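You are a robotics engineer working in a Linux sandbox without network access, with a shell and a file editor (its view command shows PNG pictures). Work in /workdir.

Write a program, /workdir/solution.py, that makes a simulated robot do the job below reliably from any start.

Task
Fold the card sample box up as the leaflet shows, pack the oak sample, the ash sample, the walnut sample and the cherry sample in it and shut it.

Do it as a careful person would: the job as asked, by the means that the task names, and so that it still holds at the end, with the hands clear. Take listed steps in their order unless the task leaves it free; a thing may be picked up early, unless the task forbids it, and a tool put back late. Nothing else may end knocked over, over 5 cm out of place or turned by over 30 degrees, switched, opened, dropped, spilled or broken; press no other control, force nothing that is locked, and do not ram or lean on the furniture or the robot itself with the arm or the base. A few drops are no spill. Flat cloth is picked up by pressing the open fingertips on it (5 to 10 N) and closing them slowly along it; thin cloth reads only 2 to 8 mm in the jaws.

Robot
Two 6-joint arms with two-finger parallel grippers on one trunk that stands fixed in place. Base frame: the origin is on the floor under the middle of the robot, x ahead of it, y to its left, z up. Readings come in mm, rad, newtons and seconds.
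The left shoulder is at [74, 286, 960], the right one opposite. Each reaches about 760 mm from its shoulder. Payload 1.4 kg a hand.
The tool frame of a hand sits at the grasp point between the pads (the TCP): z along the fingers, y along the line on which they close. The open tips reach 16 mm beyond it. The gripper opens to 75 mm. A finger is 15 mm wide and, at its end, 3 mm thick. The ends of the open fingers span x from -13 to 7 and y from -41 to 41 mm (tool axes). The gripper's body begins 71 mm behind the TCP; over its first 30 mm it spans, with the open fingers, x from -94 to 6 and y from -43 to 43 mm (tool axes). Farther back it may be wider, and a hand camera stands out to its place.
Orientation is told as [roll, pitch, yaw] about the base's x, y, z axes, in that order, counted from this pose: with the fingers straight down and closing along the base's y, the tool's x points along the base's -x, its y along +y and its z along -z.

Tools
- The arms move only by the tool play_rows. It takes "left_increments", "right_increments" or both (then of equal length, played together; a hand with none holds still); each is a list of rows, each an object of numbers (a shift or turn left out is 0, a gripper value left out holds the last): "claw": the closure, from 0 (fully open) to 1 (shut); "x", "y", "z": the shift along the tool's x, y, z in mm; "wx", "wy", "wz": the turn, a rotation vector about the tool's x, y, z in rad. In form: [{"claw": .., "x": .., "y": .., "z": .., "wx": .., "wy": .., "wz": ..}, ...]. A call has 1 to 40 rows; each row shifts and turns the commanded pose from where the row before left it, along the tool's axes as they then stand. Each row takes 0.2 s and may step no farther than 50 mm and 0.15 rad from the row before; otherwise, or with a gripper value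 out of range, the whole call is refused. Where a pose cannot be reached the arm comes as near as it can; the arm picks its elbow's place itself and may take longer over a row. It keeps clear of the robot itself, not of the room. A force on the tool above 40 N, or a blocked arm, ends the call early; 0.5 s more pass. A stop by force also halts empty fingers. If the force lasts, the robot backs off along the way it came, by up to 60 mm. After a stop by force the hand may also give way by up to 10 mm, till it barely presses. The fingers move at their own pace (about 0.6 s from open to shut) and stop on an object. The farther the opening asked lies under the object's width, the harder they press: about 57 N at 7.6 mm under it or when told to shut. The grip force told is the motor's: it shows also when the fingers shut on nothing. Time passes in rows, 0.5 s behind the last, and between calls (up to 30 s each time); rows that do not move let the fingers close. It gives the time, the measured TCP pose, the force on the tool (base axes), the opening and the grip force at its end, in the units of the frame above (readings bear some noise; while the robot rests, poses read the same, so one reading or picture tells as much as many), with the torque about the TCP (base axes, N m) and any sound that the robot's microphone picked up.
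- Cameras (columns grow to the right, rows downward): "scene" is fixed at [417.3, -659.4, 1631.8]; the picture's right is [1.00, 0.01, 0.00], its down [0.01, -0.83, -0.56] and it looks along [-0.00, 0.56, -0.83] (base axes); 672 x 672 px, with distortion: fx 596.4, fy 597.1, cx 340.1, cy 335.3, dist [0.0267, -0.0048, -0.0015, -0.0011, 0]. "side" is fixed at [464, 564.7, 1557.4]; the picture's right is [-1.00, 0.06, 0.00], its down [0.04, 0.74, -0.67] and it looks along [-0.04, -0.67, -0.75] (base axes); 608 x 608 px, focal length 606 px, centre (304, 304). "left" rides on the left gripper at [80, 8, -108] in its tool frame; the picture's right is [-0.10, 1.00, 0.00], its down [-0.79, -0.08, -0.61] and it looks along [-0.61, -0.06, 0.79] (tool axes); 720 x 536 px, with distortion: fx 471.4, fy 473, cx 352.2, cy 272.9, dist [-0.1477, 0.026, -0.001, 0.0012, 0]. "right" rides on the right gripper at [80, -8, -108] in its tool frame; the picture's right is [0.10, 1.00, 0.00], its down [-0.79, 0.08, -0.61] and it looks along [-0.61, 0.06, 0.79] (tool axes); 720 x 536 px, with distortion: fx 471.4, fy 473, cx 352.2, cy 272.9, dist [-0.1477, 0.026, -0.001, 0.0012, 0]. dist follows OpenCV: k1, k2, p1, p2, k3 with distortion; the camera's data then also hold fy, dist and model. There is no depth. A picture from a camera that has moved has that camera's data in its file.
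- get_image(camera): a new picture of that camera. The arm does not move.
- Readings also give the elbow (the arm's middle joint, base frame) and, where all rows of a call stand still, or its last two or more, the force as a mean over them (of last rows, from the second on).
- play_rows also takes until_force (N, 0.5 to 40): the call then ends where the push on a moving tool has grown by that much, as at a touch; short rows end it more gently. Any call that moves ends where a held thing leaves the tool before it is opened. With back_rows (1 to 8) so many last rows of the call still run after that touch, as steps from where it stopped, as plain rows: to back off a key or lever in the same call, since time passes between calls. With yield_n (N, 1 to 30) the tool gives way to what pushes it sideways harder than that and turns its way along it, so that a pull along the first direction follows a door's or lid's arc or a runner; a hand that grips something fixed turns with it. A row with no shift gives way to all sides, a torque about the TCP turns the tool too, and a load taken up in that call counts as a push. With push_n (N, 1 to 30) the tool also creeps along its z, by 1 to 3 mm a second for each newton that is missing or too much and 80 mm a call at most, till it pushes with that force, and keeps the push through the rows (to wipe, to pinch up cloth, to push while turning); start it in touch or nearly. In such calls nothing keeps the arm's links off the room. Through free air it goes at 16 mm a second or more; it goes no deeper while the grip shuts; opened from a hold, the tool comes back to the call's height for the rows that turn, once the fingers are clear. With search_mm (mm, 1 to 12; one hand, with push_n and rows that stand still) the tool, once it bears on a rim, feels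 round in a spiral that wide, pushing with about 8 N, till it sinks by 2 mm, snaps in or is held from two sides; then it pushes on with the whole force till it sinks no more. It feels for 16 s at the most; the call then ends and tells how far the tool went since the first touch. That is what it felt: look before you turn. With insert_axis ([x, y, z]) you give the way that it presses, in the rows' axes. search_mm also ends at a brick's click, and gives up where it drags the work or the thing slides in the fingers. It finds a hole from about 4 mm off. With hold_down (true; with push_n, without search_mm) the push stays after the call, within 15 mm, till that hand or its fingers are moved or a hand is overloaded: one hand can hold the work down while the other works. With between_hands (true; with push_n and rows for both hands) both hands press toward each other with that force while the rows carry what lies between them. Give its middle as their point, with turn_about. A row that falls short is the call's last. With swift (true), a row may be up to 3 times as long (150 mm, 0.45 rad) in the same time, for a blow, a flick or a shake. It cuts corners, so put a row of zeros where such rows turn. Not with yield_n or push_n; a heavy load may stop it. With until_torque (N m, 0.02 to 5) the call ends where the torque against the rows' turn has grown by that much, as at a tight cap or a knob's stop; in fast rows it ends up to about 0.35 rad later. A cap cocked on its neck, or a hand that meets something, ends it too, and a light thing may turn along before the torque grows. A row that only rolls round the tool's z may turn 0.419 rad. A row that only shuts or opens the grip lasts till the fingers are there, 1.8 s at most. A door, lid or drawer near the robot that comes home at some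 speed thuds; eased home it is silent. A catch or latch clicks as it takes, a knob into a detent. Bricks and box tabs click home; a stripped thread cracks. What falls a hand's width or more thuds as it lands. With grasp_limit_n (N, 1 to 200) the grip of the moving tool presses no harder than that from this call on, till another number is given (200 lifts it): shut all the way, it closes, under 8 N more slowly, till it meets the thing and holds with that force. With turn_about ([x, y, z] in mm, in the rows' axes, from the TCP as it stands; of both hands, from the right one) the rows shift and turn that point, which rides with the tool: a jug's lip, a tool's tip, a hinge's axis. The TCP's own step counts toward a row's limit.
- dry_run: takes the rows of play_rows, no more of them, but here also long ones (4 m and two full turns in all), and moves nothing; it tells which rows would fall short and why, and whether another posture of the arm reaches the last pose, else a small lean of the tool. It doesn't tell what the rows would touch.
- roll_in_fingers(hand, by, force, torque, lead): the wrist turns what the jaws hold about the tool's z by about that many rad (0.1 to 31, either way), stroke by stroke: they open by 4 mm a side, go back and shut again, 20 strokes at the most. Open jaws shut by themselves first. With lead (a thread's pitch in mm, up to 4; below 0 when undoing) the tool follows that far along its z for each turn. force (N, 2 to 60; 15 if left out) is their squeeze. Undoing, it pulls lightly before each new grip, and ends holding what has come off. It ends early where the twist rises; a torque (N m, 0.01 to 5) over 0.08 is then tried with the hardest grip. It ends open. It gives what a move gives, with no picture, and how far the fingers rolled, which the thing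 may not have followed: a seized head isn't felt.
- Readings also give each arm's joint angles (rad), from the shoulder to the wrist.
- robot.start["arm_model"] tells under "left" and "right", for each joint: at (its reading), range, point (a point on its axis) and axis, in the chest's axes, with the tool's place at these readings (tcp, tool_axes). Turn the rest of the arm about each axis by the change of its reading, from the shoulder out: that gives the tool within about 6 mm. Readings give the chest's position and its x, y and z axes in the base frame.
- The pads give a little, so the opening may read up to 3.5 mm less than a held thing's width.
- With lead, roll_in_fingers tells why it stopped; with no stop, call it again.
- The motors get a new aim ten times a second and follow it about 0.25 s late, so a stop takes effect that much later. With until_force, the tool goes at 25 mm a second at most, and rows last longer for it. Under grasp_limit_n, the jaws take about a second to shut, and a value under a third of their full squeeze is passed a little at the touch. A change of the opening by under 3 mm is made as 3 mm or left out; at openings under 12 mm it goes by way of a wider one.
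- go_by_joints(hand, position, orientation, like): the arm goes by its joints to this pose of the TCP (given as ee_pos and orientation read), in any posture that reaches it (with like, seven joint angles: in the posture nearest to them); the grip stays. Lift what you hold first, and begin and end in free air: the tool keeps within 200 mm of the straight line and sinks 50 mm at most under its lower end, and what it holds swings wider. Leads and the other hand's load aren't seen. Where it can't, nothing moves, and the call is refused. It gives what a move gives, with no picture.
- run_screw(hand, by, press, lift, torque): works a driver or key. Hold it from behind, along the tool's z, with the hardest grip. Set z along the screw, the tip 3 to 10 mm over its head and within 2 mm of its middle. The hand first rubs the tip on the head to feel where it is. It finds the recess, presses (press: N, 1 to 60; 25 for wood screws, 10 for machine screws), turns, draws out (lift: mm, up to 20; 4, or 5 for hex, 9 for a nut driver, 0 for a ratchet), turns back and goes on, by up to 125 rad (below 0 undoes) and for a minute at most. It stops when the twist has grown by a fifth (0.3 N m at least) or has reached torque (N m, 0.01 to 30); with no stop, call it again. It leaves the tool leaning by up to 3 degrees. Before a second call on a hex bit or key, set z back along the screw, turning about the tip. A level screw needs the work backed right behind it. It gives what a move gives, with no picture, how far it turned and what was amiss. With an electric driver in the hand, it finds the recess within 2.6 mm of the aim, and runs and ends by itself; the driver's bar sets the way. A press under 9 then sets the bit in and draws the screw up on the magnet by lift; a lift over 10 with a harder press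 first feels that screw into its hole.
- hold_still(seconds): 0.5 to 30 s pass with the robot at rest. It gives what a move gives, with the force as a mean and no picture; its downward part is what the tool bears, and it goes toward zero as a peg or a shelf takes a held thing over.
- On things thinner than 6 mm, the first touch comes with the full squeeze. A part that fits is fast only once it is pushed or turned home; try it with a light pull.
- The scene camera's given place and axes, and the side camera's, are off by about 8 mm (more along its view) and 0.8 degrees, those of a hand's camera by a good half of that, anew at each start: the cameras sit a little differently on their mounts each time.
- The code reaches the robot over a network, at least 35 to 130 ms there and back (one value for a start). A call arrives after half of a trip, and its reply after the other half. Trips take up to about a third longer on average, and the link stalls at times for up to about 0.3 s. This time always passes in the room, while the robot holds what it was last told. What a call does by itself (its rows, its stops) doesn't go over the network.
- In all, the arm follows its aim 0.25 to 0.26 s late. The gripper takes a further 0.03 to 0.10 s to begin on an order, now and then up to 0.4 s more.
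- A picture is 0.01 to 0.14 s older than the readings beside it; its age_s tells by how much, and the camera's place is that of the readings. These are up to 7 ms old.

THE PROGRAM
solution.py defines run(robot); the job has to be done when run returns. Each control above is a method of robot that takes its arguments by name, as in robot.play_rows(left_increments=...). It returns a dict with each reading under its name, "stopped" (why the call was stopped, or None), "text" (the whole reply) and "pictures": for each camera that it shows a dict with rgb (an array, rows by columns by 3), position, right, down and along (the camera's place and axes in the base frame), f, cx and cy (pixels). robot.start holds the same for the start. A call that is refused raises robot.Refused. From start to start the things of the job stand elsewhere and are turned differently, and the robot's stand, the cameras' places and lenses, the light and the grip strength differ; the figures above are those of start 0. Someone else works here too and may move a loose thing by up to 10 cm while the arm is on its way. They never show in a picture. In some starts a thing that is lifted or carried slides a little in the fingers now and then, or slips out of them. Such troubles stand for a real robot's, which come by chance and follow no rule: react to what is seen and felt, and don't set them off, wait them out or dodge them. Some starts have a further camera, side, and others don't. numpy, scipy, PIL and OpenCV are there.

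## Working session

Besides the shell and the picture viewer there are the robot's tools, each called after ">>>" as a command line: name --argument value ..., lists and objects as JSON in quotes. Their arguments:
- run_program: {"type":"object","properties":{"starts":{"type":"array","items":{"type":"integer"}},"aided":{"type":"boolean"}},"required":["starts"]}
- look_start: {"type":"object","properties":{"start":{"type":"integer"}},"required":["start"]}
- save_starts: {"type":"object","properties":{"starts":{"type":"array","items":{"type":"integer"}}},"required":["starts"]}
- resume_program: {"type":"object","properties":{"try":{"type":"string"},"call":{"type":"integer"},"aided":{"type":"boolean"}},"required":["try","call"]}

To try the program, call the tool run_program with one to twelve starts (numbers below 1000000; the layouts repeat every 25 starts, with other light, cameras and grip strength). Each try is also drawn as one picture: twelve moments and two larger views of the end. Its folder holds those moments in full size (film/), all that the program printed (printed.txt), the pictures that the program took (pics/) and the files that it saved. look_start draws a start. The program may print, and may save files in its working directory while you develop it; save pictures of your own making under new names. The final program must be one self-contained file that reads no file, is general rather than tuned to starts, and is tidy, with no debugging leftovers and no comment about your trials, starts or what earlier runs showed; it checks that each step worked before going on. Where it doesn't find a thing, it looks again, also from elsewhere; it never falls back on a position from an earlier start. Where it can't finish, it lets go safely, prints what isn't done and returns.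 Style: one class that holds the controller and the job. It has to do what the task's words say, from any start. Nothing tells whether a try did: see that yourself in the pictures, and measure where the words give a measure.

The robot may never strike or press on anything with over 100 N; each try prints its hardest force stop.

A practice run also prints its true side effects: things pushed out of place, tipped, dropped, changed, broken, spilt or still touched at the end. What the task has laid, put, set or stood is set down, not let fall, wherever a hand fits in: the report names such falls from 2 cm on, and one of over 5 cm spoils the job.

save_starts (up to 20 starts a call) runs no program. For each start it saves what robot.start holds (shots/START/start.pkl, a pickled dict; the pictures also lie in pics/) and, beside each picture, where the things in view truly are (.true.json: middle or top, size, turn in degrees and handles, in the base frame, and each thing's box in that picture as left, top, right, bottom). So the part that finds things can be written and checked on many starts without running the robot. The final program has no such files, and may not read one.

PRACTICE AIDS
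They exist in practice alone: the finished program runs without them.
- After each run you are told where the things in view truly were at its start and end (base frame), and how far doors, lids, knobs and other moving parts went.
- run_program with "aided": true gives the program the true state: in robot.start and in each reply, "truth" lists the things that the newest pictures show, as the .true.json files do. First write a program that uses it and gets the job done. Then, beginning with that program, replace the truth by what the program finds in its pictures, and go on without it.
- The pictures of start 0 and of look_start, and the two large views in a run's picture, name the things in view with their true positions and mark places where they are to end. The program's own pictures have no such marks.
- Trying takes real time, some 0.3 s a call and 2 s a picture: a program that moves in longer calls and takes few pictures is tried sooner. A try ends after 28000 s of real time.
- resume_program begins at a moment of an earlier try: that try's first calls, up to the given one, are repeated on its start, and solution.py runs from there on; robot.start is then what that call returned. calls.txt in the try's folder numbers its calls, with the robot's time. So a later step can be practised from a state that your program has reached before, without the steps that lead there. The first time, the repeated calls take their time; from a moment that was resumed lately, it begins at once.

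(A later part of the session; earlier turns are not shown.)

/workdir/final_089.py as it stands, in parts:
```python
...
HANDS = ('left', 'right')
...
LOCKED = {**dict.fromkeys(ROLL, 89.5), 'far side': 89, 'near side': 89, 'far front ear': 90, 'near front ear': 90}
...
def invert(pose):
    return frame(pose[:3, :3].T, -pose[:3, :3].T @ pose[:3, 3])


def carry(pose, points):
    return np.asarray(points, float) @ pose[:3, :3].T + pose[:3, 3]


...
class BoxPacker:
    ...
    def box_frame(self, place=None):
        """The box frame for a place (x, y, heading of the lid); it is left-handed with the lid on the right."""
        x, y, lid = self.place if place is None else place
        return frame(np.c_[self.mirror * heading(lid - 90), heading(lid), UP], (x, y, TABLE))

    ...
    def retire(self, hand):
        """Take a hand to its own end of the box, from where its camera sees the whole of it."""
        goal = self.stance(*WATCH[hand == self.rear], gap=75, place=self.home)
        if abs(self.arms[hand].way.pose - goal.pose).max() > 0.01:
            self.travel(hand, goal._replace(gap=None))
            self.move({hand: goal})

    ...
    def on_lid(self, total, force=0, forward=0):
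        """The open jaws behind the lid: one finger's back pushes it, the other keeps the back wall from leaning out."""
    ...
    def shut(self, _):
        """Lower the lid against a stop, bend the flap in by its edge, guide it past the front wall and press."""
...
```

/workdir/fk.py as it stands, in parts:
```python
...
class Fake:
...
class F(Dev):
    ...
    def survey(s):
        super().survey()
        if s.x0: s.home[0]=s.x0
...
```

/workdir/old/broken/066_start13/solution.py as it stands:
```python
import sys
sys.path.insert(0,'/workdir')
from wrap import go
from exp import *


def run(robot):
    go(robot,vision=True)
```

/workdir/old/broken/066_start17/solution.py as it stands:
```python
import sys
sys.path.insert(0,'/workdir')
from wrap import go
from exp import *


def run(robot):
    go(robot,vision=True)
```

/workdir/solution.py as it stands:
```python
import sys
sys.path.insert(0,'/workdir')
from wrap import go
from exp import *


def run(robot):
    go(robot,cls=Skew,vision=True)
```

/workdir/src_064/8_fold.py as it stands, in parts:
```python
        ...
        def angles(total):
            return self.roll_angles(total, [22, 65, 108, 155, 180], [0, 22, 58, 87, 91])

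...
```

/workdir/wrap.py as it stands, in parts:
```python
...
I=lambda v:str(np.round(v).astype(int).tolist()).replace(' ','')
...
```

```bash
cd /workdir && cat > fk2.py <<'EOF'
from fk import *
os.chdir('/tmp')
for i in (23,8):
    F.edge=300; F.x0=0; s=F(Fake(i)); s.survey(); s.place=s.home=s.bench
    s.angles.update({**LOCKED,'far back ear':88,'near back ear':88,'far wing':98,'near wing':95,'flap':25,'back wall':66,'lid':35})
    for h in HANDS: s.retire(h)
    for lift in (-5,10):
        s.worst={}; s.lifts['lid']=lift; s.shut(1); print(i,lift,s.worst,s.lifts['lid'])
        for h in HANDS: s.retire(h)
for t in (106,120,144,148,154,158): w=s.on_lid(t); print(t,I(carry(invert(s.box_frame()),carry(w.pose,[w.at,w.at*(1,-1,1)]))))
EOF
timeout 500 python3 fk2.py 2>&1 | cut -c1-330
```

```text
edge trusted [] 8
edge 300 home [416,-115,93]
23 -5 {} -5.0
23 10 {} 6.0
edge trusted [] 8
edge 300 home [416,115,-93]
8 -5 {} -5.0
8 10 {} 6.0
106 [[0,103,60],[0,171,17]]
120 [[0,90,65],[0,157,22]]
144 [[0,65,65],[0,133,22]]
148 [[0,48,75],[0,116,32]]
154 [[0,23,83],[0,91,41]]
158 [[0,23,79],[0,86,39]]
```

>>> run_program --starts '[623,508,501,504,528,522]' --aided true

```text
start 623: the program ran to its end; ended at 2550 s after 1590 calls; force stops 0; side effects: none; picture: runs/094_start623/film.png
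truly, at the start (base frame, mm): card sample box middle [461.0, -178.0, 741.0], turned -40.0 degrees; oak sample middle [621.0, -424.0, 748.0], turned 17.0 degrees; card sample box inside top [462.0, -177.0, 743.0], turned -40.0 degrees; ash sample middle [421.0, -472.0, 748.0], turned -24.0 degrees; walnut sample middle [353.0, 194.0, 748.0], turned -75.0 degrees; cherry sample middle [493.0, 341.0, 748.0], turned 152.0 degrees; card sample box left back ear middle [437.0, -27.0, 741.0], turned to 0.0 degrees (shut 90.0, open 0.0); card sample box left lid wing middle [508.0, 42.0, 741.0], turned to 0.0 degrees (shut 90.0, open 0.0); card sample box left side middle [372.0, -103.0, 741.0], turned to 0.0 degrees (shut 90.0, open 0.0); card sample box left front ear middle [306.0, -182.0, 741.0], turned to -0.0 degrees (shut 90.0, open 0.0); card sample box back wall middle [526.0, -101.0, 741.0], turned to -0.0 degrees (shut 90.0, open 0.0); card sample box lid middle [587.0, -28.0, 741.0], turned to 0.0 degrees (shut 90.0, open 0.0); card sample box inner wall middle [361.0, -297.0, 741.0], turned to 0.0 degrees (shut 90.0, open 0.0); card sample box lid flap middle [646.0, 42.0, 741.0], turned to 0.0 degrees (shut 90.0, open 0.0); card sample box wall top middle [378.0, -276.0, 741.0], turned to -0.0 degrees (shut 90.0, open 0.0); card sample box right front ear middle [483.0, -331.0, 741.0], turned to -0.0 degrees (shut 90.0, open 0.0)
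truly, at the end (base frame, mm): card sample box middle [399.0, -100.0, 741.0], turned 4.0 degrees; card sample box wall top middle [404.0, -174.0, 790.0], turned to 86.8 degrees (shut 90.0, open 0.0); card sample box front wall middle [404.0, -177.0, 766.0], turned to 89.4 degrees (shut 90.0, open 0.0); card sample box inner wall middle [403.0, -170.0, 766.0], turned to 92.4 degrees (shut 90.0, open 0.0); card sample box lid middle [398.0, -93.0, 786.0], turned to 95.0 degrees (shut 90.0, open 0.0); card sample box left side middle [307.0, -106.0, 766.0], turned to 89.7 degrees (shut 90.0, open 0.0); card sample box left lid wing middle [314.0, -101.0, 768.0], turned to 97.0 degrees (shut 90.0, open 0.0); card sample box back wall middle [394.0, -23.0, 766.0], turned to 87.6 degrees (shut 90.0, open 0.0); card sample box right lid wing middle [483.0, -90.0, 768.0], turned to 96.5 degrees (shut 90.0, open 0.0); card sample box right side middle [490.0, -95.0, 766.0], turned to 89.7 degrees (shut 90.0, open 0.0)
truly, parts that move: card sample box left back ear turns from 90 (shut) to 0 (open) degrees: 0 at the start, -32.8 to 153.5 on the way, 89.5 at the end; card sample box left lid wing turns from 90 (shut) to 0 (open) degrees: 0 at the start, 0 to 172 on the way, 97 at the end; card sample box left side turns from 90 (shut) to 0 (open) degrees: 0 at the start, 0 to 148.3 on the way, 89.7 at the end; card sample box left front ear turns from 90 (shut) to 0 (open) degrees: -0 at the start, -32.8 to 162.6 on the way, 89.6 at the end; card sample box back wall turns from 90 (shut) to 0 (open) degrees: -0 at the start, -0 to 90.5 on the way, 87.6 at the end; card sample box lid turns from 90 (shut) to 0 (open) degrees: 0 at the start, 0 to 95.1 on the way, 95 at the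 end; card sample box inner wall turns from 90 (shut) to 0 (open) degrees: 0 at the start, 0 to 128.6 on the way, 92.4 at the end; card sample box lid flap turns from 90 (shut) to 0 (open) degrees: 0 at the start, 0 to 121.8 on the way, 84.7 at the end
looking for the samples

start 508: the program ran to its end; ended at 2404 s after 1454 calls; force stops 0; side effects: none; picture: runs/094_start508/film.png
truly, at the start (base frame, mm): card sample box middle [514.0, 74.0, 741.0], turned 151.0 degrees; oak sample middle [516.0, -287.0, 748.0], turned -34.0 degrees; card sample box inside top [513.0, 72.0, 743.0], turned 151.0 degrees; ash sample middle [433.0, -335.0, 748.0], turned -87.0 degrees; walnut sample middle [417.0, 335.0, 748.0], turned -153.0 degrees; cherry sample middle [633.0, 371.0, 748.0], turned 82.0 degrees; card sample box right lid wing middle [326.0, -51.0, 741.0], turned to 0.0 degrees (shut 90.0, open 0.0); card sample box right side middle [413.0, 129.0, 741.0], turned to 0.0 degrees (shut 90.0, open 0.0); card sample box lid flap middle [376.0, -178.0, 741.0], turned to 0.0 degrees (shut 90.0, open 0.0); card sample box lid middle [420.0, -98.0, 741.0], turned to 0.0 degrees (shut 90.0, open 0.0); card sample box right front ear middle [462.0, 219.0, 741.0], turned to -0.0 degrees (shut 90.0, open 0.0); card sample box right back ear middle [365.0, 41.0, 741.0], turned to 0.0 degrees (shut 90.0, open 0.0); card sample box back wall middle [466.0, -15.0, 741.0], turned to -0.0 degrees (shut 90.0, open 0.0); card sample box left lid wing middle [511.0, -152.0, 741.0], turned to 0.0 degrees (shut 90.0, open 0.0); card sample box front wall middle [562.0, 162.0, 741.0], turned to -0.0 degrees (shut 90.0, open 0.0); card sample box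 wall top middle [576.0, 186.0, 741.0], turned to -0.0 degrees (shut 90.0, open 0.0)
truly, at the end (base frame, mm): card sample box middle [393.0, 99.0, 741.0], turned 178.0 degrees; card sample box wall top middle [396.0, 172.0, 790.0], turned to 86.3 degrees (shut 90.0, open 0.0); card sample box front wall middle [396.0, 176.0, 766.0], turned to 89.4 degrees (shut 90.0, open 0.0); card sample box inner wall middle [396.0, 169.0, 766.0], turned to 92.8 degrees (shut 90.0, open 0.0); card sample box lid flap middle [396.0, 164.0, 768.0], turned to 86.2 degrees (shut 90.0, open 0.0); card sample box lid middle [393.0, 92.0, 788.0], turned to 93.4 degrees (shut 90.0, open 0.0); card sample box back wall middle [390.0, 21.0, 766.0], turned to 87.4 degrees (shut 90.0, open 0.0); card sample box right lid wing middle [308.0, 98.0, 770.0], turned to 95.5 degrees (shut 90.0, open 0.0); card sample box right side middle [301.0, 103.0, 766.0], turned to 89.7 degrees (shut 90.0, open 0.0); card sample box right back ear middle [325.0, 28.0, 766.0], turned to 89.4 degrees (shut 90.0, open 0.0); card sample box left lid wing middle [478.0, 91.0, 770.0], turned to 94.7 degrees (shut 90.0, open 0.0); card sample box left side middle [485.0, 95.0, 766.0], turned to 89.7 degrees (shut 90.0, open 0.0)
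truly, parts that move: card sample box right lid wing turns from 90 (shut) to 0 (open) degrees: 0 at the start, 0 to 171.5 on the way, 95.5 at the end; card sample box right side turns from 90 (shut) to 0 (open) degrees: 0 at the start, 0 to 148.9 on the way, 89.7 at the end; card sample box lid flap turns from 90 (shut) to 0 (open) degrees: 0 at the start, 0 to 123.9 on the way, 86.2 at the end; card sample box lid turns from 90 (shut) to 0 (open) degrees: 0 at the start, 0 to 95.1 on the way, 93.4 at the end; card sample box right front ear turns from 90 (shut) to 0 (open) degrees: -0 at the start, -35.6 to 160.9 on the way, 89.6 at the end; card sample box right back ear turns from 90 (shut) to 0 (open) degrees: 0 at the start, -35.5 to 155.7 on the way, 89.4 at the end; card sample box back wall turns from 90 (shut) to 0 (open) degrees: -0 at the start, -0.1 to 90.6 on the way, 87.4 at the end; card sample box left lid wing turns from 90 (shut) to 0 (open) degrees: 0 at the start, 0 to 172 on the way, 94.7 at the end
looking for the samples

start 501: the program ran to its end; ended at 2524 s after 1490 calls; force stops 1, the hardest at 40 N; side effects: none; picture: runs/094_start501/film.png
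truly, at the start (base frame, mm): card sample box middle [467.0, 1.0, 741.0], turned -1.0 degrees; oak sample middle [578.0, -382.0, 748.0], turned 118.0 degrees; card sample box inside top [467.0, 3.0, 743.0], turned -1.0 degrees; ash sample middle [425.0, -283.0, 748.0], turned -22.0 degrees; walnut sample middle [309.0, 160.0, 748.0], turned -68.0 degrees; cherry sample middle [510.0, 429.0, 748.0], turned 1.0 degrees; card sample box left lid wing middle [363.0, 201.0, 741.0], turned to 0.0 degrees (shut 90.0, open 0.0); card sample box left back ear middle [352.0, 102.0, 741.0], turned to 0.0 degrees (shut 90.0, open 0.0); card sample box lid middle [468.0, 197.0, 741.0], turned to 0.0 degrees (shut 90.0, open 0.0); card sample box back wall middle [467.0, 102.0, 741.0], turned to -0.0 degrees (shut 90.0, open 0.0); card sample box lid flap middle [469.0, 288.0, 741.0], turned to 0.0 degrees (shut 90.0, open 0.0); card sample box left side middle [351.0, 2.0, 741.0], turned to 0.0 degrees (shut 90.0, open 0.0); card sample box right lid wing middle [574.0, 199.0, 741.0], turned to 0.0 degrees (shut 90.0, open 0.0); card sample box right back ear middle [583.0, 100.0, 741.0], turned to 0.0 degrees (shut 90.0, open 0.0); card sample box left front ear middle [350.0, -101.0, 741.0], turned to -0.0 degrees (shut 90.0, open 0.0); card sample box right side middle [582.0, 0.0, 741.0], turned to 0.0 degrees (shut 90.0, open 0.0)
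truly, at the end (base frame, mm): card sample box middle [404.0, -110.0, 741.0], turned 5.0 degrees; card sample box wall top middle [411.0, -183.0, 790.0], turned to 87.7 degrees (shut 90.0, open 0.0); card sample box front wall middle [412.0, -186.0, 766.0], turned to 89.4 degrees (shut 90.0, open 0.0); card sample box inner wall middle [411.0, -179.0, 766.0], turned to 91.5 degrees (shut 90.0, open 0.0); card sample box lid middle [404.0, -103.0, 786.0], turned to 95.0 degrees (shut 90.0, open 0.0); card sample box left side middle [313.0, -118.0, 766.0], turned to 89.7 degrees (shut 90.0, open 0.0); card sample box left lid wing middle [319.0, -113.0, 768.0], turned to 95.7 degrees (shut 90.0, open 0.0); card sample box back wall middle [397.0, -32.0, 766.0], turned to 87.6 degrees (shut 90.0, open 0.0); card sample box right side middle [496.0, -101.0, 766.0], turned to 89.7 degrees (shut 90.0, open 0.0); sample box leaflet middle [772.0, 116.0, 873.0], turned -88.0 degrees
truly, parts that move: card sample box left lid wing turns from 90 (shut) to 0 (open) degrees: 0 at the start, 0 to 171.7 on the way, 95.7 at the end; card sample box left back ear turns from 90 (shut) to 0 (open) degrees: 0 at the start, -71.4 to 162 on the way, 89.4 at the end; card sample box lid turns from 90 (shut) to 0 (open) degrees: 0 at the start, -2.6 to 95.1 on the way, 95 at the end; card sample box back wall turns from 90 (shut) to 0 (open) degrees: -0 at the start, -0 to 90.8 on the way, 87.6 at the end; card sample box lid flap turns from 90 (shut) to 0 (open) degrees: 0 at the start, 0 to 122.1 on the way, 84.7 at the end; card sample box left side turns from 90 (shut) to 0 (open) degrees: 0 at the start, 0 to 159 on the way, 89.7 at the end; card sample box right lid wing turns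 from 90 (shut) to 0 (open) degrees: 0 at the start, 0 to 172 on the way, 99.2 at the end; card sample box right back ear turns from 90 (shut) to 0 (open) degrees: 0 at the start, -17.9 to 161.7 on the way, 89.4 at the end
looking for the samples

start 504: the program ran to its end; ended at 2332 s after 1415 calls; force stops 0; side effects: none; picture: runs/094_start504/film.png
truly, at the start (base frame, mm): card sample box middle [487.0, 102.0, 741.0], turned 168.0 degrees; oak sample middle [598.0, -271.0, 748.0], turned 45.0 degrees; card sample box inside top [486.0, 100.0, 743.0], turned 168.0 degrees; ash sample middle [300.0, -210.0, 748.0], turned 28.0 degrees; walnut sample middle [392.0, 334.0, 748.0], turned 158.0 degrees; cherry sample middle [515.0, 566.0, 748.0], turned -171.0 degrees; card sample box right lid wing middle [342.0, -71.0, 741.0], turned to 0.0 degrees (shut 90.0, open 0.0); card sample box right back ear middle [353.0, 28.0, 741.0], turned to 0.0 degrees (shut 90.0, open 0.0); card sample box right front ear middle [395.0, 226.0, 741.0], turned to -0.0 degrees (shut 90.0, open 0.0); card sample box right side middle [373.0, 126.0, 741.0], turned to 0.0 degrees (shut 90.0, open 0.0); card sample box lid middle [445.0, -90.0, 741.0], turned to 0.0 degrees (shut 90.0, open 0.0); card sample box back wall middle [465.0, 3.0, 741.0], turned to -0.0 degrees (shut 90.0, open 0.0); card sample box lid flap middle [426.0, -179.0, 741.0], turned to 0.0 degrees (shut 90.0, open 0.0); card sample box wall top middle [514.0, 227.0, 741.0], turned to -0.0 degrees (shut 90.0, open 0.0); card sample box front wall middle [508.0, 200.0, 741.0], turned to -0.0 degrees (shut 90.0, open 0.0); card sample box inner wall middle [519.0, 253.0, 741.0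], turned to 0.0 degrees (shut 90.0, open 0.0)
truly, at the end (base frame, mm): card sample box middle [400.0, 116.0, 741.0], turned 174.0 degrees; card sample box wall top middle [407.0, 189.0, 790.0], turned to 89.0 degrees (shut 90.0, open 0.0); card sample box front wall middle [407.0, 192.0, 766.0], turned to 89.4 degrees (shut 90.0, open 0.0); card sample box inner wall middle [407.0, 185.0, 766.0], turned to 90.1 degrees (shut 90.0, open 0.0); card sample box lid middle [399.0, 109.0, 786.0], turned to 95.1 degrees (shut 90.0, open 0.0); card sample box right side middle [308.0, 125.0, 766.0], turned to 89.7 degrees (shut 90.0, open 0.0); card sample box right lid wing middle [314.0, 120.0, 768.0], turned to 94.9 degrees (shut 90.0, open 0.0); card sample box left side middle [491.0, 106.0, 766.0], turned to 89.7 degrees (shut 90.0, open 0.0); card sample box back wall middle [392.0, 38.0, 766.0], turned to 87.6 degrees (shut 90.0, open 0.0)
truly, parts that move: card sample box right lid wing turns from 90 (shut) to 0 (open) degrees: 0 at the start, 0 to 171.6 on the way, 94.9 at the end; card sample box right back ear turns from 90 (shut) to 0 (open) degrees: 0 at the start, -43.1 to 159.5 on the way, 89.4 at the end; card sample box right front ear turns from 90 (shut) to 0 (open) degrees: -0 at the start, -43.2 to 158.5 on the way, 89.6 at the end; card sample box right side turns from 90 (shut) to 0 (open) degrees: 0 at the start, 0 to 150.8 on the way, 89.7 at the end; card sample box lid turns from 90 (shut) to 0 (open) degrees: 0 at the start, -2.6 to 95.1 on the way, 95.1 at the end; card sample box back wall turns from 90 (shut) to 0 (open) degrees: -0 at the start, -0 to 90.5 on the way, 87.6 at the end; card sample box lid flap turns from 90 (shut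) to 0 (open) degrees: 0 at the start, 0 to 120 on the way, 84.6 at the end; card sample box wall top turns from 90 (shut) to 0 (open) degrees: -0 at the start, -0.4 to 89.7 on the way, 89 at the end
looking for the samples

start 528: the program ran to its end; ended at 2275 s after 1387 calls; force stops 0; side effects: none; picture: runs/094_start528/film.png
truly, at the start (base frame, mm): card sample box middle [393.0, -54.0, 741.0], turned 15.0 degrees; oak sample middle [589.0, -384.0, 748.0], turned 150.0 degrees; card sample box inside top [392.0, -53.0, 743.0], turned 15.0 degrees; ash sample middle [473.0, -298.0, 748.0], turned 1.0 degrees; walnut sample middle [297.0, 333.0, 748.0], turned -18.0 degrees; cherry sample middle [520.0, 434.0, 748.0], turned 94.0 degrees; card sample box left side middle [281.0, -84.0, 741.0], turned to 0.0 degrees (shut 90.0, open 0.0); card sample box lid middle [343.0, 135.0, 741.0], turned to -0.0 degrees (shut 90.0, open 0.0); card sample box left lid wing middle [240.0, 112.0, 741.0], turned to 0.0 degrees (shut 90.0, open 0.0); card sample box left front ear middle [307.0, -183.0, 741.0], turned to -0.0 degrees (shut 90.0, open 0.0); card sample box back wall middle [367.0, 43.0, 741.0], turned to -0.0 degrees (shut 90.0, open 0.0); card sample box lid flap middle [320.0, 223.0, 741.0], turned to 0.0 degrees (shut 90.0, open 0.0); card sample box left back ear middle [255.0, 13.0, 741.0], turned to 0.0 degrees (shut 90.0, open 0.0); card sample box front wall middle [418.0, -152.0, 741.0], turned to -0.0 degrees (shut 90.0, open 0.0); card sample box wall top middle [425.0, -178.0, 741.0], turned to -0.0 degrees (shut 90.0, open 0.0); card sample box right lid wing middle [444.0, 165.0, 741.0], turned to 0.0 degrees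 (shut 90.0, open 0.0)
truly, at the end (base frame, mm): card sample box middle [391.0, -101.0, 741.0], turned 4.0 degrees; card sample box wall top middle [396.0, -175.0, 790.0], turned to 88.0 degrees (shut 90.0, open 0.0); card sample box front wall middle [397.0, -178.0, 766.0], turned to 89.4 degrees (shut 90.0, open 0.0); card sample box inner wall middle [396.0, -171.0, 766.0], turned to 91.1 degrees (shut 90.0, open 0.0); card sample box lid flap middle [396.0, -166.0, 764.0], turned to 84.9 degrees (shut 90.0, open 0.0); card sample box lid middle [391.0, -94.0, 787.0], turned to 94.8 degrees (shut 90.0, open 0.0); card sample box left side middle [300.0, -108.0, 766.0], turned to 89.7 degrees (shut 90.0, open 0.0); card sample box left lid wing middle [305.0, -103.0, 768.0], turned to 94.5 degrees (shut 90.0, open 0.0); card sample box back wall middle [385.0, -24.0, 766.0], turned to 87.5 degrees (shut 90.0, open 0.0); card sample box right side middle [482.0, -95.0, 766.0], turned to 89.7 degrees (shut 90.0, open 0.0); sample box leaflet middle [798.0, -160.0, 873.0], turned -93.0 degrees
truly, parts that move: card sample box left side turns from 90 (shut) to 0 (open) degrees: 0 at the start, 0 to 148.9 on the way, 89.7 at the end; card sample box lid turns from 90 (shut) to 0 (open) degrees: -0 at the start, -2.6 to 95.1 on the way, 94.8 at the end; card sample box left lid wing turns from 90 (shut) to 0 (open) degrees: 0 at the start, 0 to 170.1 on the way, 94.5 at the end; card sample box left front ear turns from 90 (shut) to 0 (open) degrees: -0 at the start, -35.5 to 158.9 on the way, 89.6 at the end; card sample box back wall turns from 90 (shut) to 0 (open) degrees: -0 at the start, -0 to 90.6 on the way, 87.5 at the end; card sample box lid flap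 turns from 90 (shut) to 0 (open) degrees: 0 at the start, 0 to 120.5 on the way, 84.9 at the end; card sample box left back ear turns from 90 (shut) to 0 (open) degrees: 0 at the start, -35.5 to 159.1 on the way, 89.4 at the end; card sample box front wall turns from 90 (shut) to 0 (open) degrees: -0 at the start, -0.1 to 90.7 on the way, 89.4 at the end
looking for the samples

start 522: the program ran to its end; ended at 2311 s after 1373 calls; force stops 0; side effects: none; picture: runs/094_start522/film.png
truly, at the start (base frame, mm): card sample box middle [378.0, 69.0, 741.0], turned 11.0 degrees; oak sample middle [288.0, -363.0, 748.0], turned -58.0 degrees; card sample box inside top [378.0, 70.0, 743.0], turned 11.0 degrees; ash sample middle [508.0, -248.0, 748.0], turned -108.0 degrees; walnut sample middle [304.0, 491.0, 748.0], turned -126.0 degrees; cherry sample middle [536.0, 406.0, 748.0], turned -101.0 degrees; card sample box lid flap middle [321.0, 350.0, 741.0], turned to 0.0 degrees (shut 90.0, open 0.0); card sample box lid middle [339.0, 261.0, 741.0], turned to 0.0 degrees (shut 90.0, open 0.0); card sample box right lid wing middle [442.0, 285.0, 741.0], turned to 0.0 degrees (shut 90.0, open 0.0); card sample box left lid wing middle [235.0, 243.0, 741.0], turned to 0.0 degrees (shut 90.0, open 0.0); card sample box inner wall middle [409.0, -83.0, 741.0], turned to 0.0 degrees (shut 90.0, open 0.0)
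truly, at the end (base frame, mm): card sample box middle [387.0, -102.0, 741.0], turned 2.0 degrees; card sample box wall top middle [390.0, -176.0, 790.0], turned to 87.3 degrees (shut 90.0, open 0.0); card sample box front wall middle [390.0, -179.0, 766.0], turned to 89.4 degrees (shut 90.0, open 0.0); card sample box inner wall middle [390.0, -172.0, 766.0], turned to 91.8 degrees (shut 90.0, open 0.0); card sample box lid flap middle [389.0, -168.0, 764.0], turned to 84.8 degrees (shut 90.0, open 0.0); card sample box lid middle [387.0, -95.0, 786.0], turned to 94.9 degrees (shut 90.0, open 0.0); card sample box back wall middle [385.0, -25.0, 766.0], turned to 87.5 degrees (shut 90.0, open 0.0); card sample box left side middle [296.0, -105.0, 766.0], turned to 89.7 degrees (shut 90.0, open 0.0); card sample box left lid wing middle [301.0, -100.0, 768.0], turned to 93.4 degrees (shut 90.0, open 0.0); card sample box right lid wing middle [473.0, -95.0, 768.0], turned to 95.3 degrees (shut 90.0, open 0.0); card sample box right side middle [479.0, -100.0, 766.0], turned to 89.7 degrees (shut 90.0, open 0.0); sample box leaflet middle [704.0, 104.0, 873.0], turned -75.0 degrees
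truly, parts that move: card sample box lid flap turns from 90 (shut) to 0 (open) degrees: 0 at the start, 0 to 118 on the way, 84.8 at the end; card sample box lid turns from 90 (shut) to 0 (open) degrees: 0 at the start, 0 to 95.1 on the way, 94.9 at the end; card sample box right lid wing turns from 90 (shut) to 0 (open) degrees: 0 at the start, 0 to 169 on the way, 95.3 at the end; card sample box left lid wing turns from 90 (shut) to 0 (open) degrees: 0 at the start, 0 to 167.5 on the way, 93.4 at the end; card sample box inner wall turns from 90 (shut) to 0 (open) degrees: 0 at the start, 0 to 127.5 on the way, 91.8 at the end; card sample box back wall turns from 90 (shut) to 0 (open) degrees: -0 at the start, -0 to 90.6 on the way, 87.5 at the end; card sample box left back ear turns from 90 (shut) to 0 (open) degrees: 0 at the start, -28 to 155.4 on the way, 89.4 at the end; card sample box right back ear turns from 90 (shut) to 0 (open) degrees: 0 at the start, -16 to 157.6 on the way, 89.4 at the end
looking for the samples
```

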